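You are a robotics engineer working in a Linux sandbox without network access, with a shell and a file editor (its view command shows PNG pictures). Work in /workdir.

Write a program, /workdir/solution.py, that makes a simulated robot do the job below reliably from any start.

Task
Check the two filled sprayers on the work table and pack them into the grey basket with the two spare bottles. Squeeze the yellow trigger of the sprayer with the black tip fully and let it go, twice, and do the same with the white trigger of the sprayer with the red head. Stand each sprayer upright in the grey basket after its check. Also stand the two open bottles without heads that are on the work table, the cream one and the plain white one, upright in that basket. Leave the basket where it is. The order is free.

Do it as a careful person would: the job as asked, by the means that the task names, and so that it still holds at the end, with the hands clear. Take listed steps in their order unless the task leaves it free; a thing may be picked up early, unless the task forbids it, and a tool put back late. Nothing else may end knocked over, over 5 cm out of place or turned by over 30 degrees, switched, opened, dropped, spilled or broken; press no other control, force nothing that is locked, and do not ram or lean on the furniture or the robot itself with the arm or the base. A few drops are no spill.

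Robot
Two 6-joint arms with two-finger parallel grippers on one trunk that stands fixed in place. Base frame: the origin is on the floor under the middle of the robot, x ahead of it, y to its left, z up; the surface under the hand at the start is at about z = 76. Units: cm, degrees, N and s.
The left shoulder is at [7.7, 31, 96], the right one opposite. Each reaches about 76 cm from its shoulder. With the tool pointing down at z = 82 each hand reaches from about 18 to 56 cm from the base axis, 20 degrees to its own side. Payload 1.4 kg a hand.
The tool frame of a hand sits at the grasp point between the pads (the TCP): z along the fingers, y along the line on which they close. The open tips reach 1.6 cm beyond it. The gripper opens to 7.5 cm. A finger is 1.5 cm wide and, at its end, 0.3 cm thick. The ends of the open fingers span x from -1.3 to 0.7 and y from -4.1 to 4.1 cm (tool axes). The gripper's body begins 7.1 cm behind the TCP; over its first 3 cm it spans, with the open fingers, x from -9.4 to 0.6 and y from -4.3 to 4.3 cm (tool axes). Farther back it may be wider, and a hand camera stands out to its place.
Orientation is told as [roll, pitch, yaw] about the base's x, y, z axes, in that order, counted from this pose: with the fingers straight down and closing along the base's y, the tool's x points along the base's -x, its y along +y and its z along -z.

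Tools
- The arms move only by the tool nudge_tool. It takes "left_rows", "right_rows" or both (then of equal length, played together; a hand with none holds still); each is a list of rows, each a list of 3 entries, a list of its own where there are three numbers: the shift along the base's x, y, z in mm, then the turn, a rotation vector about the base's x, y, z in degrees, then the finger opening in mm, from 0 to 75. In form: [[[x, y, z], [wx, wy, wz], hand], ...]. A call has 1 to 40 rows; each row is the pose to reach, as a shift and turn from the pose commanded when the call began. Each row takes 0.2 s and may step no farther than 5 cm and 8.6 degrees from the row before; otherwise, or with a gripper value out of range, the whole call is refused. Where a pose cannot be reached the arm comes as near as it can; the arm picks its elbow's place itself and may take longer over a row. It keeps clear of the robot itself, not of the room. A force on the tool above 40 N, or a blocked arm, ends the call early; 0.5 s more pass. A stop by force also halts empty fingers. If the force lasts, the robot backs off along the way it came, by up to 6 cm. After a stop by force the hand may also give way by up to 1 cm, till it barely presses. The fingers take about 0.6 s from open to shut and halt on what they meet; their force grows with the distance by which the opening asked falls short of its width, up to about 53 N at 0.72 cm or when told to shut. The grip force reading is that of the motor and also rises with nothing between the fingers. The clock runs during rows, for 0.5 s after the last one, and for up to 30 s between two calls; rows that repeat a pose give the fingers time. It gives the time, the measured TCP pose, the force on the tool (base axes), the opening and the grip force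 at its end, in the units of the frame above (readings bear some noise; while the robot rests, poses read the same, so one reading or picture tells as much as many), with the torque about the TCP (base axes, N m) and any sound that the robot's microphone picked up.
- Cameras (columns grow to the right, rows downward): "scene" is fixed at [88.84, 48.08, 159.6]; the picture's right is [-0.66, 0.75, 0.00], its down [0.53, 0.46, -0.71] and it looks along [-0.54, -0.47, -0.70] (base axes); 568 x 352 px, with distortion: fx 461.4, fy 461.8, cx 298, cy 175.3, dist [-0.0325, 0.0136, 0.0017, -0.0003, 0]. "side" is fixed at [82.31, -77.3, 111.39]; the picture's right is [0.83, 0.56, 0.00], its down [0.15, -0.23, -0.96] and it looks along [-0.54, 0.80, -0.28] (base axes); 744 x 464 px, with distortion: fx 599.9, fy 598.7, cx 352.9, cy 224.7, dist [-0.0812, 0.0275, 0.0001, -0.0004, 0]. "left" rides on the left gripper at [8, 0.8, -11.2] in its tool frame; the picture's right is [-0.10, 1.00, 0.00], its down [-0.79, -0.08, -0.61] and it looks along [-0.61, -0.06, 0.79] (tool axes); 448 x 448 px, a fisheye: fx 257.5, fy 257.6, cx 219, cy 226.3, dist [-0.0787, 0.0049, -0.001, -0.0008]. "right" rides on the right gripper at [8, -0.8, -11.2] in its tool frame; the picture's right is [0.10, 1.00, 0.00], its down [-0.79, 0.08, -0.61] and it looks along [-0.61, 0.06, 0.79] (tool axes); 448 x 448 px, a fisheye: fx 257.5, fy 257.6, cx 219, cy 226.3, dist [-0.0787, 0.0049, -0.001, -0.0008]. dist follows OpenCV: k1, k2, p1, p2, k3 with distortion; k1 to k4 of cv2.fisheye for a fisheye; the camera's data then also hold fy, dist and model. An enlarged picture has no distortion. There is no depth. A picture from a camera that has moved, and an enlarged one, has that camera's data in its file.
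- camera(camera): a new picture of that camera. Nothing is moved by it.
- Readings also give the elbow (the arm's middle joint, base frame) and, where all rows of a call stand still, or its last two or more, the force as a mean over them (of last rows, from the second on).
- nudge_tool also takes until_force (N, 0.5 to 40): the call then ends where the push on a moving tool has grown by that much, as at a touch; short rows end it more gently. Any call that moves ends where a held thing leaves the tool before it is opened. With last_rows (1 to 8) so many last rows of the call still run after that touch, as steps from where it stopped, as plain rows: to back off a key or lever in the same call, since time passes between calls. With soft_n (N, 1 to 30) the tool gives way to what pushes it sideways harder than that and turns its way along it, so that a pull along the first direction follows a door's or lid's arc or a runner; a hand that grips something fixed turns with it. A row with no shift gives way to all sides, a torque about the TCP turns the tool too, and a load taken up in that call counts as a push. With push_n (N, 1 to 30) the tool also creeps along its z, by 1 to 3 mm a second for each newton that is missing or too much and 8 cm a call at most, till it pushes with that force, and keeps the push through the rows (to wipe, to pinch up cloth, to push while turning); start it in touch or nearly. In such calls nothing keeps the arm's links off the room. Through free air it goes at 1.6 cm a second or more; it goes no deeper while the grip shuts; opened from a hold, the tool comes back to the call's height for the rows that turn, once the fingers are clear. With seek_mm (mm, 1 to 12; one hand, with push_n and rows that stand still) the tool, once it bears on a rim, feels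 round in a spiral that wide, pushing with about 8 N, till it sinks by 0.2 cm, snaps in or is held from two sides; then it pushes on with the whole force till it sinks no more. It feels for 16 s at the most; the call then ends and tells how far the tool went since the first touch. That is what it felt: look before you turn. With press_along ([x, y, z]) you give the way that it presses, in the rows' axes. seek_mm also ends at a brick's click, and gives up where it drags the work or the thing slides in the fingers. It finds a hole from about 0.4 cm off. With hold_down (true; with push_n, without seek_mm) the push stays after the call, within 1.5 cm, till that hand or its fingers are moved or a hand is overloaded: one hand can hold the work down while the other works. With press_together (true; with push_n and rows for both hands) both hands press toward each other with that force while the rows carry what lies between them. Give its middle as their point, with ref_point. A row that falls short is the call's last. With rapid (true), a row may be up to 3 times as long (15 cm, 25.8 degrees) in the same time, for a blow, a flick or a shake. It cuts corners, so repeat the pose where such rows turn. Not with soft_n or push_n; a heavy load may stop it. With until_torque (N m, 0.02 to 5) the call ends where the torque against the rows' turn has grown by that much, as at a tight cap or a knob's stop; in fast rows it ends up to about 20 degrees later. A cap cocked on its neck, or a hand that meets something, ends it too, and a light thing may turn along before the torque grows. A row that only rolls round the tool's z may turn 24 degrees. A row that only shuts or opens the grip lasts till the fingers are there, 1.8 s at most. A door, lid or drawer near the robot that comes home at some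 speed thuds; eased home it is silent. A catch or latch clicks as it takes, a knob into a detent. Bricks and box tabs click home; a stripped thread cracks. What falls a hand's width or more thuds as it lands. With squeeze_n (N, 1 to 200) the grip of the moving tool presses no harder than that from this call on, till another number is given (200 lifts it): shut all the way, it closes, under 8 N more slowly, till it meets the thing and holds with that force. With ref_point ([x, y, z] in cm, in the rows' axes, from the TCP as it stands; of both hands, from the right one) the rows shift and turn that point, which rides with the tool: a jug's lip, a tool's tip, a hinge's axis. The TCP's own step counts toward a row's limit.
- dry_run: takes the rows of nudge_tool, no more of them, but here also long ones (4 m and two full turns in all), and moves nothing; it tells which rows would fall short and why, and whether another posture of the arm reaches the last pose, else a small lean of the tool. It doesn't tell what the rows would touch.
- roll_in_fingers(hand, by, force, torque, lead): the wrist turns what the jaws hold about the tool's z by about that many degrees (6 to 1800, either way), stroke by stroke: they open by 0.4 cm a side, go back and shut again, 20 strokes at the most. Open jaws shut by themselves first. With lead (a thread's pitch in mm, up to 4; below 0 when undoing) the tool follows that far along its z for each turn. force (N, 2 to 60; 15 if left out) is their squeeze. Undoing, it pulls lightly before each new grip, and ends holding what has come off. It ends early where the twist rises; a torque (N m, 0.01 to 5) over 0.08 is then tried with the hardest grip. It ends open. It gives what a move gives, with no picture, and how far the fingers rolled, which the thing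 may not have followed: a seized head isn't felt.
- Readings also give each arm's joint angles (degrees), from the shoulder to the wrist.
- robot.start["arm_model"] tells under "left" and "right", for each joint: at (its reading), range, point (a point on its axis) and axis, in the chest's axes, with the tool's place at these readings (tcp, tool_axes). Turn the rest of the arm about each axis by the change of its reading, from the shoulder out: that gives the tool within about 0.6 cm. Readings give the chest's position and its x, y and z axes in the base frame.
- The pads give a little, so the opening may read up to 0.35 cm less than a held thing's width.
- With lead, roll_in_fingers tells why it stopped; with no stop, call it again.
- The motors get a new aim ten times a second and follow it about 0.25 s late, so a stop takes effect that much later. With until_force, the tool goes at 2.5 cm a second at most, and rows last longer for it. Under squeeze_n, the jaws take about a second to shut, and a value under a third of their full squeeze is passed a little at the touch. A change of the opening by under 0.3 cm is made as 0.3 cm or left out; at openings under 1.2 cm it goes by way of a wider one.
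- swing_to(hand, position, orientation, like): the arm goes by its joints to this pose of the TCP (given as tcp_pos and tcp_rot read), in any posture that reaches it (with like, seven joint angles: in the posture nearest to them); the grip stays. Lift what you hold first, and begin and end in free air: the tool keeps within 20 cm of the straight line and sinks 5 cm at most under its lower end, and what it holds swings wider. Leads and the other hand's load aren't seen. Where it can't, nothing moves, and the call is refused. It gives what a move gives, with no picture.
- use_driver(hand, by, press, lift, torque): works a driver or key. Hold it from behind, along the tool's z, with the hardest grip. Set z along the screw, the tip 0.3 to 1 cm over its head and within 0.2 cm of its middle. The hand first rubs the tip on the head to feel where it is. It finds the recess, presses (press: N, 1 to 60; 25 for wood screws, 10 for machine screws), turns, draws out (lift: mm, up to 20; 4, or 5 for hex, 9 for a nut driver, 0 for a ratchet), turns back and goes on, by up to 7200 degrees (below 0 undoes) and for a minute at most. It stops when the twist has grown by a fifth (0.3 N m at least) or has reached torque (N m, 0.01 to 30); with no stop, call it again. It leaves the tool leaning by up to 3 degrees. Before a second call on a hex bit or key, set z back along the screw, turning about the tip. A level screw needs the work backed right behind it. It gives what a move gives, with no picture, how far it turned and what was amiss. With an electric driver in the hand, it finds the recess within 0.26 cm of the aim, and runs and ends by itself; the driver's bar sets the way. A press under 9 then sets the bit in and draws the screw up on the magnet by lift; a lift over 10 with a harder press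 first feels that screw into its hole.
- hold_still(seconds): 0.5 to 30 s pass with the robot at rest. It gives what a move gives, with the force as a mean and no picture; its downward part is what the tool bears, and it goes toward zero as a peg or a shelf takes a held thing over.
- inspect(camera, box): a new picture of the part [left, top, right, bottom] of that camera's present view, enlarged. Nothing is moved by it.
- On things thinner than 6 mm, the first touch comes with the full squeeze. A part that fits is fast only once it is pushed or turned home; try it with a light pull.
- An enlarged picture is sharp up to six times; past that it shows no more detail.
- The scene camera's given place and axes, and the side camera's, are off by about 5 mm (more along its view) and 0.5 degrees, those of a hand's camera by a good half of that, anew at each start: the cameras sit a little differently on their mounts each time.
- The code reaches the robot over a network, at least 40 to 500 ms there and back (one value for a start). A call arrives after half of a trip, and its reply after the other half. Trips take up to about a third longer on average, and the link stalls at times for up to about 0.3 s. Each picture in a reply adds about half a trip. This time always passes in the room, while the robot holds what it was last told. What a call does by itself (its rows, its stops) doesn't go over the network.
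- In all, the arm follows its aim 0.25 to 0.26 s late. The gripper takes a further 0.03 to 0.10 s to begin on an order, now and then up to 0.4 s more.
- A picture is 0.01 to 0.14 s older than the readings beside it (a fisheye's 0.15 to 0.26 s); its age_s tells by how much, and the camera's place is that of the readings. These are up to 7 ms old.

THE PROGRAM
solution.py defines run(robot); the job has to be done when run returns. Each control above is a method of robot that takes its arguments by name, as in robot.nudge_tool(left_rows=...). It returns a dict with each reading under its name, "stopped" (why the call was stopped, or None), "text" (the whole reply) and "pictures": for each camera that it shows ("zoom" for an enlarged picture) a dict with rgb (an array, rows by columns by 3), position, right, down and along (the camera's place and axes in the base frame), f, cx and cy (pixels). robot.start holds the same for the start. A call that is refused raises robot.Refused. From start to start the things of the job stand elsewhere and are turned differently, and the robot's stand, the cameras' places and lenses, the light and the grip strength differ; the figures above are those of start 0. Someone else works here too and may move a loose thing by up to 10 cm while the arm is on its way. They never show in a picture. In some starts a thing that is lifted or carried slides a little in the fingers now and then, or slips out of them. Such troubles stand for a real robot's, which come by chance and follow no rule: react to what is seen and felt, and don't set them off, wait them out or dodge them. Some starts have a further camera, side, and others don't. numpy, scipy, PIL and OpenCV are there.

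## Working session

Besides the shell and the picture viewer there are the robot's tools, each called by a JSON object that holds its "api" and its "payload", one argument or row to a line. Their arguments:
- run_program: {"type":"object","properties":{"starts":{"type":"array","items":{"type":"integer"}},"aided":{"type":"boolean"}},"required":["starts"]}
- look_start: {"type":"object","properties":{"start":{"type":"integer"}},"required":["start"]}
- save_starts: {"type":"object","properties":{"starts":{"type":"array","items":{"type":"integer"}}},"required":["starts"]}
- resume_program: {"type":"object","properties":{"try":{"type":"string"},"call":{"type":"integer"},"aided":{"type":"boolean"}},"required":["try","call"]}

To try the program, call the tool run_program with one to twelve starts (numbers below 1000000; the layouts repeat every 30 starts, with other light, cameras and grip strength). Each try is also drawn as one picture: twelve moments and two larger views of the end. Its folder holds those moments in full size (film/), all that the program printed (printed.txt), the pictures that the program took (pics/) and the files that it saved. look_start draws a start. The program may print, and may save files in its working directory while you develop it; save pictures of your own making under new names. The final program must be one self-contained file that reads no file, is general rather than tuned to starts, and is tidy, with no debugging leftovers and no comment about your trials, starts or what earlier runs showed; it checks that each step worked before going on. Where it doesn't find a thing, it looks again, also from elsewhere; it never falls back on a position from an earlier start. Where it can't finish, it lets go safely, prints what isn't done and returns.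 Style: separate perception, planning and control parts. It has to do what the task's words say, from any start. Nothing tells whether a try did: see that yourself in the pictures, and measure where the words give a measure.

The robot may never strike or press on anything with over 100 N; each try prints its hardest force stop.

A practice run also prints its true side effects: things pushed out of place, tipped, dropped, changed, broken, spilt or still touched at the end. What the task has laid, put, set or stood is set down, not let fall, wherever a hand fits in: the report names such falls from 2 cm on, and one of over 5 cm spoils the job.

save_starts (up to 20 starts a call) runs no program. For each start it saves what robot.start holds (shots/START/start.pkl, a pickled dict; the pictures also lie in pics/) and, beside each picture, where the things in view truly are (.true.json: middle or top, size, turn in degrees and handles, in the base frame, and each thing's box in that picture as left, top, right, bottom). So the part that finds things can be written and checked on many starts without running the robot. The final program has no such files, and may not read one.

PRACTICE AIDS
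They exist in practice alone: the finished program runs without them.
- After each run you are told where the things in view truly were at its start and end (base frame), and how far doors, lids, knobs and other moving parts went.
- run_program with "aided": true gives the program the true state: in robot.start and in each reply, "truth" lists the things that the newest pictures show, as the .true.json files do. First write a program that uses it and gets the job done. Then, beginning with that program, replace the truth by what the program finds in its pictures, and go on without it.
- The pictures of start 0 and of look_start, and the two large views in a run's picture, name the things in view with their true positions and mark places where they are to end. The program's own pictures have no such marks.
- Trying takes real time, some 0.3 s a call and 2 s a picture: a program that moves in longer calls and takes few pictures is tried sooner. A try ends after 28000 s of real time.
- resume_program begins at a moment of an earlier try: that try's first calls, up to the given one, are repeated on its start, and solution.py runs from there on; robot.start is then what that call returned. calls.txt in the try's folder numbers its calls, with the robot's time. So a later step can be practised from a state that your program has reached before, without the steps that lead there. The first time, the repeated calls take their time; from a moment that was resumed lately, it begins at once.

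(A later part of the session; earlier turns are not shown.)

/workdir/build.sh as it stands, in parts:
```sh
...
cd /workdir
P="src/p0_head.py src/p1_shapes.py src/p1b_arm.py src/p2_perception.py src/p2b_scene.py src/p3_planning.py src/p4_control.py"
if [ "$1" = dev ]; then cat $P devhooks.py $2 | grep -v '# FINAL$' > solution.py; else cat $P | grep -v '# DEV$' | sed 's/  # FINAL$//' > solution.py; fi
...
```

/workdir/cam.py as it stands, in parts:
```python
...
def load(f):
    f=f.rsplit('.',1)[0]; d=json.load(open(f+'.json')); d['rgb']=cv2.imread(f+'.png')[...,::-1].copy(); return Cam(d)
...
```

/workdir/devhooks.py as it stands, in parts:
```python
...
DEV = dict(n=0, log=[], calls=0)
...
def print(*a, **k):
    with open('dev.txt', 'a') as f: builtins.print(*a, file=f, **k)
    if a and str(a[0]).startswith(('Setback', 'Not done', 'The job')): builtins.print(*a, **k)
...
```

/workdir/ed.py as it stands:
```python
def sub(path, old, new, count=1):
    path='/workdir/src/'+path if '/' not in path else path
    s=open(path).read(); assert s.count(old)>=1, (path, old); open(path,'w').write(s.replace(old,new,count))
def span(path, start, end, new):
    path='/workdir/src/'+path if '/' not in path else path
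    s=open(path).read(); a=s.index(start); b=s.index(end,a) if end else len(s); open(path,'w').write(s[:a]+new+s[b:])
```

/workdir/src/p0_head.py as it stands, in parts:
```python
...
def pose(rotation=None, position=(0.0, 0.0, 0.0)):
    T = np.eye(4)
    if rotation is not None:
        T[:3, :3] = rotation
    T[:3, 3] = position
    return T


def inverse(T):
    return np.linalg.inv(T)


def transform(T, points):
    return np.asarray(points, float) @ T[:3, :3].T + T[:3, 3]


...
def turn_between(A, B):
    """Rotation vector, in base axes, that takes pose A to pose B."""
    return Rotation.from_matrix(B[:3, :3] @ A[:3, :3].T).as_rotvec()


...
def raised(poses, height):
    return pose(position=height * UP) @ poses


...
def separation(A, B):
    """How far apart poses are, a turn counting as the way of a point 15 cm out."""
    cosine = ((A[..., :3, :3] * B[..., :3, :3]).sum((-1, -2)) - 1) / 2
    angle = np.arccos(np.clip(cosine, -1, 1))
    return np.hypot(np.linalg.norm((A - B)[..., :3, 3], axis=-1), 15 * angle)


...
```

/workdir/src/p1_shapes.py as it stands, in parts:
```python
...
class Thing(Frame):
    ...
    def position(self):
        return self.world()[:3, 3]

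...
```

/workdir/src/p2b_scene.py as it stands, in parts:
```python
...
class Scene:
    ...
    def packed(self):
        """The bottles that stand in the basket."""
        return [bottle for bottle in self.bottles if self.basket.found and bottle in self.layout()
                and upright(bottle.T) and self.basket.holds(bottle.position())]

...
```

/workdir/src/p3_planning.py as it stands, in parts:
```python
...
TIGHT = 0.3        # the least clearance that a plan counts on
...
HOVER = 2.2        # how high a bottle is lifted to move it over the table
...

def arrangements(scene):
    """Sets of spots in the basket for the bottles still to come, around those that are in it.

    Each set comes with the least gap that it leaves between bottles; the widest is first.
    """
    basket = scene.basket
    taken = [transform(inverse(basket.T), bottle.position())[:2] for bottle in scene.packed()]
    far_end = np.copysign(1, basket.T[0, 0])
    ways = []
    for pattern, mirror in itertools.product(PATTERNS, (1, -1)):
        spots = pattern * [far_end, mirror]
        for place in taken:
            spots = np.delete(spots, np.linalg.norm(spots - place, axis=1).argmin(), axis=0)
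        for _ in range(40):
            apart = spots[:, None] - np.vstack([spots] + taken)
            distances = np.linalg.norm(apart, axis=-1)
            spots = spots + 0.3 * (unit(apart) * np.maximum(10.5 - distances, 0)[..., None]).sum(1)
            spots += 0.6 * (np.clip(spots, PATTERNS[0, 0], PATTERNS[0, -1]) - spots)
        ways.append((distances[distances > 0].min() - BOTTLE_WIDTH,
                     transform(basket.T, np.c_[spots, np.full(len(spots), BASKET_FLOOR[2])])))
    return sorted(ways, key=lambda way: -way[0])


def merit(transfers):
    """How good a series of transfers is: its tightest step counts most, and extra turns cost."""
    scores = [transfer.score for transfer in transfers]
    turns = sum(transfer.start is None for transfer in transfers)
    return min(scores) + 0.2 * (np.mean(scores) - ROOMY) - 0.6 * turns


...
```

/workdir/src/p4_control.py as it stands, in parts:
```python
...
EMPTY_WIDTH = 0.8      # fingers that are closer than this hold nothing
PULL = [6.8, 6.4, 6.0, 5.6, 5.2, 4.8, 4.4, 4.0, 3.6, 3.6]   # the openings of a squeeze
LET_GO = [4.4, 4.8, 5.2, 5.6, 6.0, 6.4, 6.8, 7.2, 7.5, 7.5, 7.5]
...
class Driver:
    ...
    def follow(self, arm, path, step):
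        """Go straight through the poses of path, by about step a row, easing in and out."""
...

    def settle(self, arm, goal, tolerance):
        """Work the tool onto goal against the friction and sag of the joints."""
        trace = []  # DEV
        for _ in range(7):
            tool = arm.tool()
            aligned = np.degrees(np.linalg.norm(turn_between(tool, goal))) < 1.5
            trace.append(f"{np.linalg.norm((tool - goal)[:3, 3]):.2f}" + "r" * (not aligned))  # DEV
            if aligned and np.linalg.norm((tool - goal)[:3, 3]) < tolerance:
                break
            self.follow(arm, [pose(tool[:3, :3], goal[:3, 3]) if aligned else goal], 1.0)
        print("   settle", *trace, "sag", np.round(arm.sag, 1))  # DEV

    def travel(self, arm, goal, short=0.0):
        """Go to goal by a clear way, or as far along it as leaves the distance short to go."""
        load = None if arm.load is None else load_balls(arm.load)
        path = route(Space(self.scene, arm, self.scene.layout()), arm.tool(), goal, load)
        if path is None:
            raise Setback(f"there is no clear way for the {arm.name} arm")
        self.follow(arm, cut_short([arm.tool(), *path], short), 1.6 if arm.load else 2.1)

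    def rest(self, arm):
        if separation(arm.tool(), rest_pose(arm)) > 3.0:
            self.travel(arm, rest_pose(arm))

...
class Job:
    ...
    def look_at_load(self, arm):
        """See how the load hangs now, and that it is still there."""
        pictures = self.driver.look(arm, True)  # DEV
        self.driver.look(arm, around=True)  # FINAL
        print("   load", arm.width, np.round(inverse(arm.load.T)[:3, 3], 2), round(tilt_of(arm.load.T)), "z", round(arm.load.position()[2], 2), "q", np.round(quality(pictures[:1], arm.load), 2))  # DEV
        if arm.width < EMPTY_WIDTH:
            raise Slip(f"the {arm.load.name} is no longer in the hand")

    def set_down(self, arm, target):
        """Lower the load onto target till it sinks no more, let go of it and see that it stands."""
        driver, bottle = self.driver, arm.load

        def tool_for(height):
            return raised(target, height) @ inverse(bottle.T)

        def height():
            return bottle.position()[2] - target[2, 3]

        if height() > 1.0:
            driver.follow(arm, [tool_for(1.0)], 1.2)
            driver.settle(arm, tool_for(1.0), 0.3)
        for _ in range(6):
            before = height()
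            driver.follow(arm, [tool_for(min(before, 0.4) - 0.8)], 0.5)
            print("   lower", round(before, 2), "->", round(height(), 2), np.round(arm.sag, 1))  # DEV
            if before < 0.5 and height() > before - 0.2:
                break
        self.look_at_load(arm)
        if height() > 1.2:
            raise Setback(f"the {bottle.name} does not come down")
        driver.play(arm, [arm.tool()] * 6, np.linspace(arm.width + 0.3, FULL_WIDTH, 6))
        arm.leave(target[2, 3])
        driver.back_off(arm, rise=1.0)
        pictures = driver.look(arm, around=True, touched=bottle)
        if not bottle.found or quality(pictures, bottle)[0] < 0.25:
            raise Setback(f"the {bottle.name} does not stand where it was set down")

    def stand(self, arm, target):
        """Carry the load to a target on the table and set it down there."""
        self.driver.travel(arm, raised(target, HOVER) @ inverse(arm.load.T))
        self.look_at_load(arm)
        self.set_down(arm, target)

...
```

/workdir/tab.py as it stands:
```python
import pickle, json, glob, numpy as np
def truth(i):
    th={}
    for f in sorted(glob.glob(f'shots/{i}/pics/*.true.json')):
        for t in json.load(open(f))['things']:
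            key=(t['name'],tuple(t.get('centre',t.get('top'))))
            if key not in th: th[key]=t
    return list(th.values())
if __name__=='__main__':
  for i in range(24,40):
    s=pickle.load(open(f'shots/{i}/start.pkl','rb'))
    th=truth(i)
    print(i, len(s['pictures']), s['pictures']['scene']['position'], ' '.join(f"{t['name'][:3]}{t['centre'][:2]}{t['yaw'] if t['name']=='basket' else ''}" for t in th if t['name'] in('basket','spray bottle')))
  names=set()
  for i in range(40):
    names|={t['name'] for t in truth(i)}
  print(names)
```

```bash
cd /workdir && cat src/p2b_scene.py src/p1b_arm.py; cat devhooks.py; cat t20.py; cat sm.py
```

```text
def quality(pictures, thing):
    """How well the pictures bear out a thing's pose, head and all, and how much of it they see."""
    fit, seen = match(pictures, thing, slack=0.35)
    if thing.has_head and upright(thing.world()):
        head_fit, head_seen = match(pictures, thing, thing.parts[2:], slack=0.3)
        if head_seen > 0.3:
            fit = min(fit, head_fit + 0.1)
    return fit, seen


def agreement(picture, things):
    """How well a picture bears out all the things in it."""
    fits, seen = np.array([match([picture], thing) for thing in things]).reshape(-1, 2).T
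    return fits @ seen / max(seen.sum(), 0.6)


def trigger_angle(picture, sprayer):
    """How far the picture shows the trigger to be pulled in (degrees)."""
    angles = np.arange(-4, TRIGGER_TRAVEL + 5, 2)
    fits = [match([picture], sprayer, trigger_parts(sprayer.trim, angle), slack=0.15)
            for angle in angles]
    return angles[np.argmax([fit * seen for fit, seen in fits])]


class Scene:
    """What is known about the things, the hands and the cameras."""

    def __init__(self, start):
        self.basket = Basket()
        self.sprayers = [Sprayer("sprayer with the red head", RED, GREY, RED),
                         Sprayer("sprayer with the black tip", GREY, YELLOW, DARK)]
        self.spares = [Bottle("first open bottle"), Bottle("second open bottle")]
        self.bottles = self.sprayers + self.spares
        self.things = [self.basket] + self.bottles
        self.arms = {name: Arm(name) for name in HANDS}
        self.note(start)
        self.cameras = {name: Camera(data, self.arms[name].hand if name in HANDS else None)
                        for name, data in start["pictures"].items()}
        for name, arm in self.arms.items():
            fit_camera_mount(Picture(self.cameras[name], start["pictures"][name]["rgb"]), arm.width)
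            self.cameras[name].wood = None

    def note(self, reply):
        """Take in the arms' readings."""
        for name, arm in self.arms.items():
            axes = Rotation.from_euler("xyz", reply[name + "_tcp_rot"], degrees=True).as_matrix()
            arm.move_to(pose(axes @ TOOL_DOWN, reply[name + "_tcp_pos"]))
            arm.width = reply[name + "_grip_width"]

    def known(self):
        return [thing for thing in self.things if thing.found]

    def layout(self):
        """The poses of the things that rest on the table."""
        return {thing: thing.T for thing in self.known() if thing.parent is None}

    def other(self, arm):
        return next(other for other in self.arms.values() if other is not arm)

    def packed(self):
        """The bottles that stand in the basket."""
        return [bottle for bottle in self.bottles if self.basket.found and bottle in self.layout()
                and upright(bottle.T) and self.basket.holds(bottle.position())]

    def develop(self, shots):
        """Pictures from what the cameras returned, by camera name."""
        for name, arm in self.arms.items():
            if name in shots:
                arm.move_to(camera_pose(shots[name]) @ inverse(self.cameras[name].nominal))
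        pictures = [Picture(self.cameras[name], data["rgb"]) for name, data in shots.items()]
        self.sketch(pictures)
        return pictures

    def sketch(self, pictures):
        """Note in each picture what the arms and the things hide."""
        for picture in pictures:
            picture.sketches = {}
            for arm in self.arms.values():
                if picture.camera.hand is arm.hand:
                    picture.sketch(arm, [transform(arm.tool(), piece)
                                         for piece in gripper_pieces(arm.width)])
                else:
                    picture.sketch(arm, balls=arm.balls())
            for thing in self.known():
                picture.sketch(thing, [transform(thing.world(), piece) for piece in thing.pieces()])

    def detect(self, pictures, thing, least=0.4, reach=None):
        """Search for thing, and adopt the best pose if it fits at least that well."""
        poses = possible_poses(thing, reach)
        if thing is self.basket:
            T = search_basket(pictures, thing, poses)
        else:
            # A missing sprayer may have been taken for an open bottle.
            doubtful = self.spares if thing.has_head and not thing.found else []
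            T = search_bottle(pictures, thing, poses,
                              [other for other in self.known() if other not in [thing] + doubtful])
        if T is None:
            return False
        before, thing.T = thing.T, T
        fit_outlines(pictures, [thing], {thing: thing.leeway(0.5, 5)}, (4, 3))
        fit, seen = quality(pictures, thing)
        print("   detect", thing.name, np.round(thing.position(), 1), round(fit, 2), round(seen, 2), "" if upright(thing.T) else "LYING")  # DEV
        if fit < least or seen < 0.35:
            thing.T = before
            return False
        thing.found = thing.seen_before = True
        self.drop_doubles()
        self.sketch(pictures)
        return True

    def drop_doubles(self):
        """An open bottle that seems to be where a sprayer is has to be searched for again."""
        for spare, sprayer in itertools.product(self.spares, self.sprayers):
            if sprayer.found and np.linalg.norm(spare.position() - sprayer.position()) < 5.0:
                spare.found = False

    def review(self, pictures, gone_below):
        """Search anew for resting things that don't look as expected. True if one was moved."""
        moved = False
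        for thing in self.layout():
            fit, seen = quality(pictures, thing)
            print(f" {fit:.2f}/{seen:.1f}", end="")  # DEV
            if seen > 0.3 and fit < 0.55:
                least = max(0.4, fit + (0.1 if seen > 1.2 else 0.25))
                if self.detect(pictures, thing, least, 13 if fit < 0.3 else 3):
                    moved = True
                elif fit < gone_below and seen > 0.8:
                    thing.found = False
        print()  # DEV
        return moved

    def hand_views(self, pictures):
        """The pictures that come from a hand's camera, each with its arm."""
        return [(arm, picture) for arm in self.arms.values() for picture in pictures
                if picture.camera.hand is arm.hand]

    def learn(self, pictures):
        """Keep a hand's correction if its picture bears it out, and drop it otherwise."""
        for arm, picture in self.hand_views(pictures):
            print(f"   agree {arm.name[0]} {agreement(picture, self.layout()):.2f} step", np.round(arm.hand.step_from(arm.errors(arm.reading.T[None])[0]) * [1, 1, 1, 57, 57, 57], 1))  # DEV
            if agreement(picture, self.layout()) > 0.4:
                arm.learn()
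            arm.move_to(arm.reading.T)

    def survey(self, pictures):
        """Find what is missing, and bring all cameras into line with each other."""
        fixed = [picture for picture in pictures if picture.camera.hand is None]
        self.drop_doubles()
        self.review(fixed, 0.35)
        expected = {picture.camera: picture.camera.nominal for picture in fixed}
        expected.update({arm.hand: arm.hand.T for arm in self.arms.values()})
        for views in (fixed, pictures):
            for thing in 2 * self.things:
                # The cameras disagree until they have been aligned on a first find.
                if not thing.found and self.detect(views if self.known() else views[:1], thing):
                    self.align(views, (12, 8, 5, 3), expected)
            for arm, picture in self.hand_views(pictures):
                if self.known() and agreement(picture, self.known()) < 0.45:
                    aim_hand(picture, self.known(), 9)
            self.align(pictures, (12, 8, 5, 3), expected)
            self.review(pictures, 0.35)
        self.align(pictures, (5, 3, 2, 2), expected)
        self.learn(pictures)
        if "driver" in globals().get("DEV", ()): dev_draw(DEV["driver"], pictures)  # DEV

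    def align(self, pictures, reaches, expected):
        """Fit the things, the fixed cameras and the hands to the pictures together."""
        spreads = {thing: thing.leeway(1.0, 8) for thing in self.layout()}
        spreads.update({picture.camera: spread(0.4, 0.4) for picture in pictures
                        if picture.camera.hand is None})
        spreads.update({arm.hand: arm.doubt() for arm, _ in self.hand_views(pictures)})
        self.sketch(pictures)
        fit_outlines(pictures, self.known(), spreads, reaches, expected)
        self.sketch(pictures)

    def refine(self, pictures, touched):
        """Fit the hands, what they hold and the resting things to new pictures."""
        loose = {arm.load: GRIP_PLAY for arm in self.arms.values() if arm.load}
        for arm, _ in self.hand_views(pictures):
            arm.move_to(arm.reading.T)
            loose[arm.hand] = arm.doubt()
        expected = {frame: frame.T for frame in loose}
        for frame, sigma in loose.items():
            shake(frame, sigma, pictures, self.known())
            self.sketch(pictures)
        for thing in self.layout():
            shift = 0.7 if thing is touched else 0.15
            if len(pictures) > 1:
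                may_turn = thing.has_head or not upright(thing.T)
                loose[thing] = thing.leeway(shift, 3 if may_turn else 0.5)
            elif np.linalg.norm((thing.position() - pictures[0].camera.position())[:2]) < 22:
                loose[thing] = thing.leeway(shift, 0.3)
        fit_outlines(pictures, self.known(), loose, (9, 6, 4, 3, 3), expected)
        self.sketch(pictures)

    def update(self, pictures, touched=None):
        """Take in new pictures. With the fixed cameras, things that were moved are found again."""
        fixed = [picture for picture in pictures if picture.camera.hand is None]
        self.review(fixed, 0.1)
        self.refine(pictures, touched)
        if fixed and self.review(pictures, 0.1):
            self.refine(pictures, touched)
        self.learn(pictures)


# ---------------------------------------------------------------------------
# Arms: their shape, their reach, and how far the hands are from where they are read
# ---------------------------------------------------------------------------

# Balls (x, y, z, radius) that enclose the gripper in tool axes; a finger's y counts from its pad.
FINGER_BALLS = np.array([[0.1, 0.2, 0.9, 0.8], [-0.7, 0.3, -0.7, 1.3], [-1.4, 0.5, -3.2, 2.0],
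                         [-4.8, 0.5, -4.2, 1.8], [-8.0, 0.5, -4.9, 1.6]])
GRIPPER_BALLS = np.array([[x, y, -8.0, 2.8] for x in (-1.5, -4.4, -7.3) for y in (-2.3, 2.3)]
                         + [[-4.4, 0, z, 3.4] for z in (-12.0, -15.5, -19.0)]
                         + [[1.0, 0, -12.5, 1.6], [4.5, 0, -12.5, 1.6], [8.5, 0, -12.0, 2.6]])
WRIST_IN_TOOL = np.array([-4.4, 0.0, -16.6])
UPPER_ARM, FOREARM, WRIST_LINK = 26.4, 25.22, 7.4
FOREARM_CRANK = 13.76
JOINT_LIMITS = np.array([[-120, 120], [-88, 118], [2, 175], [-88, 88], [-88, 88], [-118, 118]])
FULL_WIDTH = 7.5
PLATE_FRONT, PLATE_TOP = 16.3, 85.3   # of the plate that the arms stand on
# The usual error of each joint, then of the place and the turn of the arm's base.
USUAL_OFFSETS = np.r_[np.radians([0.4, 0.5, 0.4, 2.6, 1.8, 2.1]), [0.8] * 3, np.radians([0.4] * 3)]
HAND_PLAY = spread(0.2, 0.5)   # the hand's error beyond what these explain
GRIP_PLAY = spread((0.5, 0.15, 0.7), (2, 5, 3))   # how far a bottle may slide in the fingers


def carried(poses, balls):
    """The balls as they lie at each of many poses."""
    centres = balls[:, :3] @ np.swapaxes(poses[:, :3, :3], 1, 2) + poses[:, None, :3, 3]
    return np.concatenate([centres, np.tile(balls[:, 3:], (len(poses), 1, 1))], -1)


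class Arm:
    """An arm: the tool's pose as read, the hand where it truly is, and what it holds.

    The hand's error is put down to offsets of the joints and of the arm's base,
    which are learnt from what the hand's camera sees.
    """

    def __init__(self, name):
        self.name = name
        self.side = 1 if name == "left" else -1
        self.base = np.array([6.0, 30.0 * self.side, 96.0])
        self.reading = Frame(np.eye(4))
        self.hand = Frame(np.eye(4), self.reading)
        self.width = FULL_WIDTH
        self.load = None
        self.mishaps = []   # tool poses of steps that did not work out
        self.sightings = []
        self.offsets, self.covariance = np.zeros(12), np.eye(12)
        self.remainder = np.zeros(6)

    def tool(self):
        """The tool's true pose, as far as it is known."""
        return self.hand.world()

    def move_to(self, reading):
        self.reading.T, self.hand.T = reading, self.errors(reading[None])[0]

    def readings_for(self, tools):
        """What the arm reads when the tool truly has these poses."""
        return tools @ inverse(self.errors(tools @ inverse(self.hand.T)))

    def effects(self, readings):
        """The hand's shift and turn (tool axes) for each offset of its usual size."""
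        _, points, axes = self.skeleton(readings)
        R = readings[:, :3, :3]
        places = readings[:, None, :3, 3]
        joints = np.dstack([np.cross(axes, places - points) @ R, axes @ R])
        base_shifts = np.dstack([R, 0 * R])
        base_turns = np.dstack([np.cross(np.eye(3), places - self.base) @ R, R])
        return np.hstack([joints, base_shifts, base_turns]) * USUAL_OFFSETS[:, None]

    def errors(self, readings):
        """The hand's likeliest pose in the frame of each of readings."""
        steps = self.offsets @ self.effects(readings)
        if self.sightings:
            nearness = np.exp(-(separation(readings, self.sightings[-1][0]) / 25) ** 2)
            steps += nearness[:, None] * self.remainder
        return nudges(steps, np.zeros(3))

    def doubt(self):
        """How far the hand may be from where it is thought to be."""
        effects = self.effects(self.reading.T[None])[0]
        return np.linalg.cholesky(effects.T @ self.covariance @ effects + (1.5 * HAND_PLAY) ** 2)

    def learn(self):
        """Take the hand's present error as seen."""
        self.sightings = [(reading, error) for reading, error in self.sightings
                          if separation(reading, self.reading.T) > 8]
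        self.sightings.append((self.reading.T, self.hand.step_from(np.eye(4))))
        readings, errors = map(np.array, zip(*self.sightings))
        effects = self.effects(readings)
        weighted = np.hstack(effects @ inverse(HAND_PLAY))
        self.covariance = inverse(weighted @ weighted.T + np.eye(12))
        self.offsets = self.covariance @ weighted @ (errors @ inverse(HAND_PLAY)).ravel()
        self.remainder = errors[-1] - self.offsets @ effects[-1]

    def take(self, bottle):
        """Note that the fingers now hold bottle."""
        bottle.pivot = transform(inverse(bottle.T), self.tool()[:3, 3])
        bottle.attach(self.hand)
        self.load = bottle

    def leave(self, height):
        """Note that the load now stands upright on a surface at that height."""
        bottle, self.load = self.load, None
        T = bottle.world()
        bottle.T = on_table(*T[:2, 3], heading_of(T), height)
        bottle.parent, bottle.pivot = None, np.zeros(3)

    def bearing(self, position):
        return np.degrees(np.arctan2(position[1] - self.base[1], position[0] - self.base[0]))

    def skeleton(self, readings):
        """For many poses: the room left to the limits (cm), and a point and axis for each joint."""
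        x, y, z = np.moveaxis(readings[:, :3, :3], 2, 0)
        wrist = readings[:, :3, :3] @ WRIST_IN_TOOL + readings[:, :3, 3]
        out = unit((wrist - self.base) * [1, 1, 0])
        across = np.cross(UP, out)
        pitch = np.arctan2((z * out).sum(1), -z[:, 2])
        link = np.sin(pitch)[:, None] * out - np.cos(pitch)[:, None] * UP
        shoulder, knuckle = self.base + 2.0 * out, wrist - WRIST_LINK * link
        span = np.linalg.norm(knuckle - shoulder, axis=1)
        bend = np.arccos(np.clip((span ** 2 - UPPER_ARM ** 2 - FOREARM ** 2)
                                 / (2 * UPPER_ARM * FOREARM), -1, 1))
        lean = (np.arctan2(((knuckle - shoulder) * out).sum(1), (knuckle - shoulder)[:, 2])
                - np.arctan2(FOREARM * np.sin(bend), UPPER_ARM + FOREARM * np.cos(bend)))
        joints = np.degrees([np.arctan2(out[:, 1], out[:, 0]), lean, bend,
                             np.pi - pitch - lean - bend, np.arcsin((z * across).sum(1)),
                             np.arctan2(-(x * across).sum(1), (y * across).sum(1))]).T
        joints += [0, 0, FOREARM_CRANK, -FOREARM_CRANK, 0, 0]
        play = np.minimum(joints - JOINT_LIMITS[:, 0], JOINT_LIMITS[:, 1] - joints).min(1)
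        elbow = shoulder + UPPER_ARM * (np.sin(lean)[:, None] * out + np.cos(lean)[:, None] * UP)
        return (np.minimum(play / 3, UPPER_ARM + FOREARM - span),
                np.stack([shoulder - 2.0 * out, shoulder, elbow, knuckle, wrist, wrist], 1),
                np.stack([0 * out + UP, across, across, across, np.cross(link, across), z], 1))

    def postures(self, readings, sag=0.0):
        """For many poses as read: the room left to the limits and the links' balls.

        sag is how much higher the arm has to be sent to hold such a pose.
        """
        room, points, axes = self.skeleton(raised(readings, sag))
        _, shoulder, elbow, knuckle, wrist, _ = np.moveaxis(points - sag * UP, 1, 0)
        centres = ([shoulder + (elbow - shoulder) * k / 4 for k in range(4)]
                   + [elbow + (knuckle - elbow) * k / 4 for k in range(5)]
                   + [wrist + 4.0 * axes[:, 4]])
        return room, np.dstack([np.stack(centres, 1), np.full((len(room), len(centres)), 4.2)])

    def gripper_balls(self, tools, width):
        """For many true tool poses: the balls of the fingers, the body and, last, the camera."""
        finger = FINGER_BALLS + [0, width / 2, 0, 0]
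        return carried(tools, np.vstack([finger, finger * [1, -1, 1, 1], GRIPPER_BALLS]))

    def balls(self):
        """The balls of the whole arm as it stands."""
        return np.vstack([self.postures(self.reading.T[None])[1][0],
                          self.gripper_balls(self.tool()[None], self.width)[0]])


import pickle, time
DEV = dict(n=0, log=[], calls=0)
def dev_state(sc):
    return dict(things=[(t.T.copy(), next((n for n, a in sc.arms.items() if t.parent is a.hand), None), t.found, getattr(t, 'packed', 0), t.pivot.copy(), getattr(t, 'angle', 0)) for t in sc.things],
                arms={n: (a.reading.T.copy(), a.hand.T.copy(), a.width, list(a.sightings), a.offsets, a.covariance, a.remainder) for n, a in sc.arms.items()},
                cams={n: (c.T.copy(), c.wood, 0) for n, c in sc.cameras.items()})
def dev_log(driver, shots, focus=None):
    DEV['driver'] = driver
    if not DEV['n']:
        pickle.dump(dict(driver.robot.start), open('start.pkl', 'wb'))
    pickle.dump(dict(state=dev_state(driver.scene), shots=shots, truth=driver.truth, focus=getattr(driver, 'focus', None)), open(f"look{DEV['n'] + 1:03d}.pkl", 'wb'))
def dev_draw(driver, pictures):
    sc = driver.scene
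    DEV['n'] += 1
    ims = []
    for p in pictures:
        k = 1.5 if p.camera.fisheye else 672 / p.rgb.shape[0]
        im = cv2.resize(np.ascontiguousarray(p.rgb[..., ::-1]), None, fx=k, fy=k, interpolation=cv2.INTER_CUBIC)
        for t in sc.known():
            o = Outline(t.parts, t.world(), p.camera, 0.5)
            if len(o.points):
                for u in p.camera.project(o.points):
                    cv2.circle(im, tuple(np.round((u + .5) * k - .5).astype(int).tolist()), 1, (0, 255, 0), -1)
        ims.append(im[:672])
    cv2.imwrite(f"look{DEV['n']:03d}.jpg", np.hstack(ims), [1, 80])
    out = []
    for t in driver.truth or []:
        if t['name'].endswith('trigger') and t['now'] > 0.5: out.append(f"{t['name'][:3]}-trig {t['now']}")
    for th in sc.known():
        c = [t for t in driver.truth or [] if t['name'] == ('basket' if th is sc.basket else 'spray bottle')]
        if not c: continue
        mid = transform(th.world(), (0, 0, 5.3 if th is sc.basket else 7.7))
        b = min(c, key=lambda t: np.linalg.norm(mid - t['centre']))
        e = mid - b['centre']
        if (np.linalg.norm(e) > 0.55 or th.parent or b['tilt'] > 1) and np.linalg.norm(e) < 5: out.append(f"{th.name[-8:]}{np.round(e, 1).tolist()}" + (f" tilt {tilt_of(th.world()):.0f}/{b['tilt']}" if b['tilt'] or th.parent else ''))
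    print(f"  look{DEV['n']:03d} c{DEV['calls']}", ' '.join(out))
import builtins
def print(*a, **k):
    with open('dev.txt', 'a') as f: builtins.print(*a, file=f, **k)
    if a and str(a[0]).startswith(('Setback', 'Not done', 'The job')): builtins.print(*a, **k)
def tilt_of(T):
    return np.degrees(np.arccos(np.clip(T[2, 2], -1, 1)))
class DevRobot:
    def __init__(self, robot, driver): self._r, self._d = robot, driver
    def __getattr__(self, k): return getattr(self._r, k)
    def camera(self, **k):
        reply = self._r.camera(**k); self._d.truth = reply.get("truth"); DEV["calls"] += 1
        return reply
def dev_start(job):
    job.driver.robot = DevRobot(job.driver.robot, job.driver)
# planner-only simulation of the whole job on ideal layouts; argv: a b shift
import os
from t3 import *
def sim(sc):
    log=[]
    for _ in range(14):
        if len(sc.packed())==4: return True,log
        m=plan_next(sc)
        if m is None: return False,log+['NOPLAN']
        b=m.bottle
        if isinstance(m,Squeeze): b.squeezes_due=0; log.append(f'sq{m.score:.1f}')
        elif not sc.basket.holds(m.target[:3,3]):
            log.append('(turn '+show(m)+way(sc,m,HOVER)+f' {np.degrees(heading_of(m.target)):.0f} +{m.target[0,3]-b.T[0,3]:.0f})'); b.T=m.target
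        else:
            w=way(sc,m,OVER_RIM); log.append(show(m)+w); b.T=m.target
            if 'NO' in w: return False,log
    return False,log+['LOOP']
if __name__=='__main__':
  shift=float(sys.argv[3])
  for i in range(int(sys.argv[1]),int(sys.argv[2])):
    sc=ideal(i%30); rng=np.random.default_rng(i); what=''
    if shift:
        front=sc.sprayers[0].T[0,3]-8; right=sc.sprayers[0].T[1,3]-18
        while 1:
            t=sc.things[rng.integers(0 if os.environ.get('BASKET') else 1,5)]; a=rng.uniform(0,6.3); r=rng.uniform(4,shift)
            T=shifted(t.T,(r*np.cos(a),r*np.sin(a),0))@pose(turn(UP*np.radians(rng.uniform(-25,25))))
            if t is sc.basket: ok=all(t.distance(b.position()+[0,0,5.6],T)>5.5 for b in sc.bottles) and transform(T,rounded_rectangle(*BASKET_WALL[0]))[:,0].min()>front-3
            else: ok=all(o.distance(T[:3,3]+[0,0,5.6])>5.5 for o in sc.things if o is not t) and T[0,3]>front+4 and T[1,3]>right+4 and T[1,3]<48
            if ok: break
        t.T=T; what=f'{t.name[-9:]}->{np.round(T[:2,3])} {np.degrees(heading_of(T)):.0f}'
    ok,log=sim(sc); print(i,'ok ' if ok else 'FAIL',what,' '.join(log),flush=True)
# condensed log: plan steps, setbacks and outliers only
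import sys,re,glob
import numpy as np
for d in sys.argv[1:]:
    print('==',d); line=''
    for l in open(d+'/dev.txt'):
        l=l.rstrip(); t=l.strip()
        if l.startswith(('PICK','CHECK')):
            if line: print(line)
            w=l.replace('sprayer with the ','').replace(' open bottle','').replace(' head','').replace(' tip','').split()
            line=' '.join(w[:4])+(f' p{180-int(w[5])}'+('n' if '1.5' in l.split('[')[1] else '') if l[0]=='P' else '')
        elif l.startswith(('Setback','Not done','The job','LOOK','RAISE')):
            if line: print(line)
            line=''; print(l[:200])
        elif t.startswith('gripped'): line+=' g'+t.split()[1]
        elif t.startswith('squeezed'): line+=' sq'+'/'.join(t.split()[1:])
        elif t.startswith('released') and float(t.split()[2])>2: line+=' rel'+t.split()[2]
        elif t.startswith('!!') and 'click' not in t: line+=' '+t[:90]
        elif t.startswith('settle'):
            v=[float(x.rstrip('r')) for x in t.split('sag')[0].split()[1:]]
            if len(v)==7 and v[-1]>0.3: line+=f' unsettled{v[-1]}'
        elif t.startswith('agree'):
            v=np.array(t.split('[')[1].rstrip(']').split(),float)
            if line and (np.linalg.norm(v[:3])>0.9 or np.linalg.norm(v[3:])>2): line+=f' JUMP{np.linalg.norm(v[:3]):.1f}/{np.linalg.norm(v[3:]):.1f}({t.split()[2]})'
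        elif t.startswith('look'):
            for m in re.finditer(r'(\S+ ?\S*)\[([^\]]*)\](?: tilt (\d+)/(\d+))?',t.split(' ',2)[2] if t.count(' ')>1 else ''):
                e=np.linalg.norm(np.array(m[2].split(','),float))
                if e>0.95 or m[3] and (abs(int(m[3])-int(m[4]))>3 or int(m[4])>6): line+=f' {t[4:7]}:{m[1].split()[-1]} e{e:.1f}'+(f' t{m[3]}/{m[4]}' if m[3] else '')
    if line: print(line)
```

```bash
cd /workdir && cat ed.py && cat t3.py && sed -n 1,200p runs/038_start70547/calls.txt | sed -n 150,175p | cut -c1-160; ls runs/038_start70547 runs | tail -30
```

```text
def sub(path, old, new, count=1):
    path='/workdir/src/'+path if '/' not in path else path
    s=open(path).read(); assert s.count(old)>=1, (path, old); open(path,'w').write(s.replace(old,new,count))
def span(path, start, end, new):
    path='/workdir/src/'+path if '/' not in path else path
    s=open(path).read(); a=s.index(start); b=s.index(end,a) if end else len(s); open(path,'w').write(s[:a]+new+s[b:])
from dev import *
from tab import truth
def ideal(i):
    s=pickle.load(open(f'shots/{i}/start.pkl','rb')); sc=Scene(s); B,K=true_poses(truth(i))
    sc.basket.T=on_table(*K[0]['centre'][:2],np.radians(K[0]['yaw']))
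    R=sorted([b for b in B if b['centre'][1]<0],key=lambda b:b['centre'][0]); L=sorted([b for b in B if b['centre'][1]>0],key=lambda b:b['centre'][0])
    for t,b in zip(sc.bottles,[R[0],L[0],R[1],L[1]]): t.T=on_table(*b['centre'][:2],np.radians(b['yaw']+180))
    for t in sc.things: t.found=True
    for a in sc.arms.values(): a.reading.T=rest_pose(a)
    return sc
def pit(g): return round(np.degrees(np.arccos(-g[2,2])))
def show(t):
    tool=t.target@t.grip
    return f"{t.arm.name[0]}{'S' if t.bottle.has_head else 'b'}{'' if not t.bottle.has_head else 't' if t.grip[0,2]>0 else 'n'} p{pit(t.grip)} {t.score:.1f}{'*' if t.start is None else ''}"
def way(sc,t,lift):
    if t.start is None: return ''
    sp=Space(sc,t.arm,sc.layout(),t.bottle); load=carried(inverse(t.grip)[None],np.vstack([BODY_BALLS,upper_balls(t.bottle)]))[0]; a=raised(t.start,HOVER)@t.grip
    t0=time.time(); p=route(sp,a,raised(t.target,lift)@t.grip,load)
    if p is None: return ' NOROUTE'
    p=np.array([a]+list(p)); T=between(p[:-1],p[1:],np.linspace(0,1,30)).reshape(-1,4,4)
    return f'[{len(p)-1} {sp.margins(T,carried(T,load)).min():.1f}]'
if __name__=='__main__':
  for i in range(int(sys.argv[1]),int(sys.argv[2])):
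    sc=ideal(i); t0=time.time(); out=[]
    for s in sc.sprayers:
        score,arm,g=plan_squeeze(sc,s); out.append(f'{s.T[0,3]:.0f},{s.T[1,3]:.0f} {score:.1f}p{pit(g)}')
        if score<1.0:
            t=plan_turn(sc,s,lambda space,P:squeeze_options(space,P).max(1)); out.append('(turn '+show(t)+way(sc,t,HOVER)+f' {np.degrees(heading_of(t.target)):.0f} +{t.target[0,3]-s.T[0,3]:.0f})'); s.T=t.target
    plan=plan_packing(sc,sc.bottles); o=[]
    for t in plan: o.append(show(t)+way(sc,t,OVER_RIM)); t.bottle.T=t.target
    print(i,' '.join(out),f'| B{sc.basket.T[0,3]:.0f} |',', '.join(o),f'{time.time()-t0:.0f}s',flush=True)
150 232.2 s nudge_tool
151 233.7 s nudge_tool
152 234.9 s nudge_tool
153 236.1 s nudge_tool
154 237.4 s nudge_tool
155 240.1 s nudge_tool
156 242.2 s nudge_tool
157 244.2 s nudge_tool
158 246.3 s nudge_tool
159 246.4 s camera
160 246.6 s camera
161 246.8 s camera
162 254.5 s nudge_tool
163 257.6 s nudge_tool
164 257.7 s camera
165 257.9 s camera
166 258.1 s camera
167 266.1 s nudge_tool
168 270.7 s nudge_tool
169 275.4 s nudge_tool
170 275.5 s camera
171 275.7 s camera
172 275.9 s camera
173 279.6 s nudge_tool
174 279.7 s camera
175 279.9 s camera
036_start52039
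036_start52045
036_start52049
037_start52022
037_start52045
037_start60000
037_start60003
037_start60005
037_start60014
037_start60017
037_start60028
038_start70082
038_start70175
038_start70268
038_start70361
038_start70454
038_start70547
038_start70640
038_start70733
038_start70826
038_start70919
039_start70547

runs/038_start70547:
calls.txt
film
film.png
pics
printed.txt
solution.py
```

```bash
cd /workdir && cat > /tmp/e1.py <<'EOF'
from ed import *
span('p4_control.py','    def settle(self, arm, goal, tolerance):','    def travel(', '''    def settle(self, arm, goal, tolerance):
        """Work the tool onto goal against the friction and sag of the joints.

        If the command runs far ahead of the tool, something holds it: the push is taken back.
        """
        command = arm.tool()
        trace = []  # DEV
        for _ in range(7):
            tool = arm.tool()
            aligned = np.degrees(np.linalg.norm(turn_between(tool, goal))) < 1.5
            trace.append(f"{np.linalg.norm((tool - goal)[:3, 3]):.2f}" + "r" * (not aligned))  # DEV
            if aligned and np.linalg.norm((tool - goal)[:3, 3]) < tolerance:
                break
            aim = pose(tool[:3, :3], goal[:3, 3]) if aligned else goal
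            self.follow(arm, [aim], 1.0)
            command = aim @ inverse(tool) @ command
            if separation(command, arm.tool()) > MOST_LEAD:
                print("   !! held")  # DEV
                self.follow(arm, [arm.tool() @ inverse(command) @ arm.tool()], 1.0)
                break
        print("   settle", *trace, "sag", np.round(arm.sag, 1), "lead", np.round(separation(command, arm.tool()), 2))  # DEV

''')
sub('p4_control.py','''PULL = [6.8''','''MOST_LEAD = 3.5        # how far a command may run ahead of a tool that moves freely
PULL = [6.8''')
span('p4_control.py','        """Lower the load onto target till','        if height() > 1.2:','''        """Lower the load onto target, let go of it there and see that it stands."""
        driver, bottle = self.driver, arm.load

        def tool_for(height):
            return raised(target, height) @ inverse(bottle.T)

        def height():
            return bottle.position()[2] - target[2, 3]

        if height() > 2 * HOVER:
            driver.follow(arm, [tool_for(HOVER)], 1.2)
        self.look_at_load(arm)
        for _ in range(2):
            driver.settle(arm, tool_for(min(height(), 1.0)), 0.3)
            before = height()  # DEV
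            driver.follow(arm, [tool_for(-0.8)], 0.5)
            print("   lower", round(before, 2), "->", round(height(), 2), np.round(arm.sag, 1))  # DEV
            self.look_at_load(arm)
            if height() < 0.5:
                break
''')
sub('p4_control.py','''        self.driver.travel(arm, raised(target, HOVER) @ inverse(arm.load.T))
        self.look_at_load(arm)
''','''        self.driver.travel(arm, raised(target, HOVER) @ inverse(arm.load.T))
''')
span('p3_planning.py','def arrangements(scene):','    far_end =','''def arrangements(scene, leaving=()):
    """Sets of spots in the basket for the bottles still to come, around those that stay in it.

    Each set comes with the least gap that it leaves between bottles; the widest is first.
    """
    basket = scene.basket
    taken = [transform(inverse(basket.T), bottle.position())[:2]
             for bottle in scene.packed() if bottle not in leaving]
''')
sub('p3_planning.py','''def merit(transfers):''','''def in_the_way(scene):
    """The packed bottle, if any, that has to be stood anew to leave room for the rest."""
    def gap(leaving):
        return arrangements(scene, leaving)[0][0]

    return [] if gap([]) > TIGHT else max(([bottle] for bottle in scene.packed()), key=gap)


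def merit(transfers):''')
EOF
python3 /tmp/e1.py && grep -n "BOTTLE_WIDTH\|BASKET_FLOOR\|BASKET_WALL" src/p1_shapes.py && sed -n '/class Basket/,$p' src/p1_shapes.py
```

```text
9:BOTTLE_WIDTH = 9.26
28:BASKET_WALL = [(14.36, 9.86, 2.67, 0.0), (15.0, 10.74, 3.59, 0.84), (16.1, 11.9, 4.4, 8.6)]
31:BASKET_FLOOR = (13.8, 9.6, 0.3)   # half length, half width, height
101:    wall = np.vstack([rounded_rectangle(*section) for section in BASKET_WALL])
111:    low, high = rounded_rectangle(*BASKET_WALL[0]), rounded_rectangle(*BASKET_LIP[1])
230:        return rectangle_distance(x, y, *BASKET_FLOOR[:2], 2.5) < 0
class Basket(Thing):
    """The basket that the bottles go into."""
    radius = 19.0

    def __init__(self):
        super().__init__("grey basket", basket_parts())

    def pieces(self):
        return basket_panels()

    def local_distance(self, points):
        return basket_distance(points)

    def holds(self, position):
        x, y, _ = transform(inverse(self.T), position)
        return rectangle_distance(x, y, *BASKET_FLOOR[:2], 2.5) < 0


class Bottle(Thing):
    """An open bottle."""
    squeezes_due = 0

    def __init__(self, name, parts=None):
        super().__init__(name, parts or spare_parts())

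    def local_distance(self, points):
        return bottle_distance(points, self.has_head)


class Sprayer(Bottle):
    """A bottle with a spray head, whose collar and trigger have the tone trim."""
    has_head = True
    squeezes_due = 2

    def __init__(self, name, shell, trim, tip):
        self.fixed_parts = bottle_parts() + head_parts(shell, trim, tip)
        super().__init__(name, self.fixed_parts + trigger_parts(trim))
        self.trim = trim

    def show_trigger(self, angle):
        self.angle = angle  # DEV
        self.parts = self.fixed_parts + trigger_parts(self.trim, angle)
```

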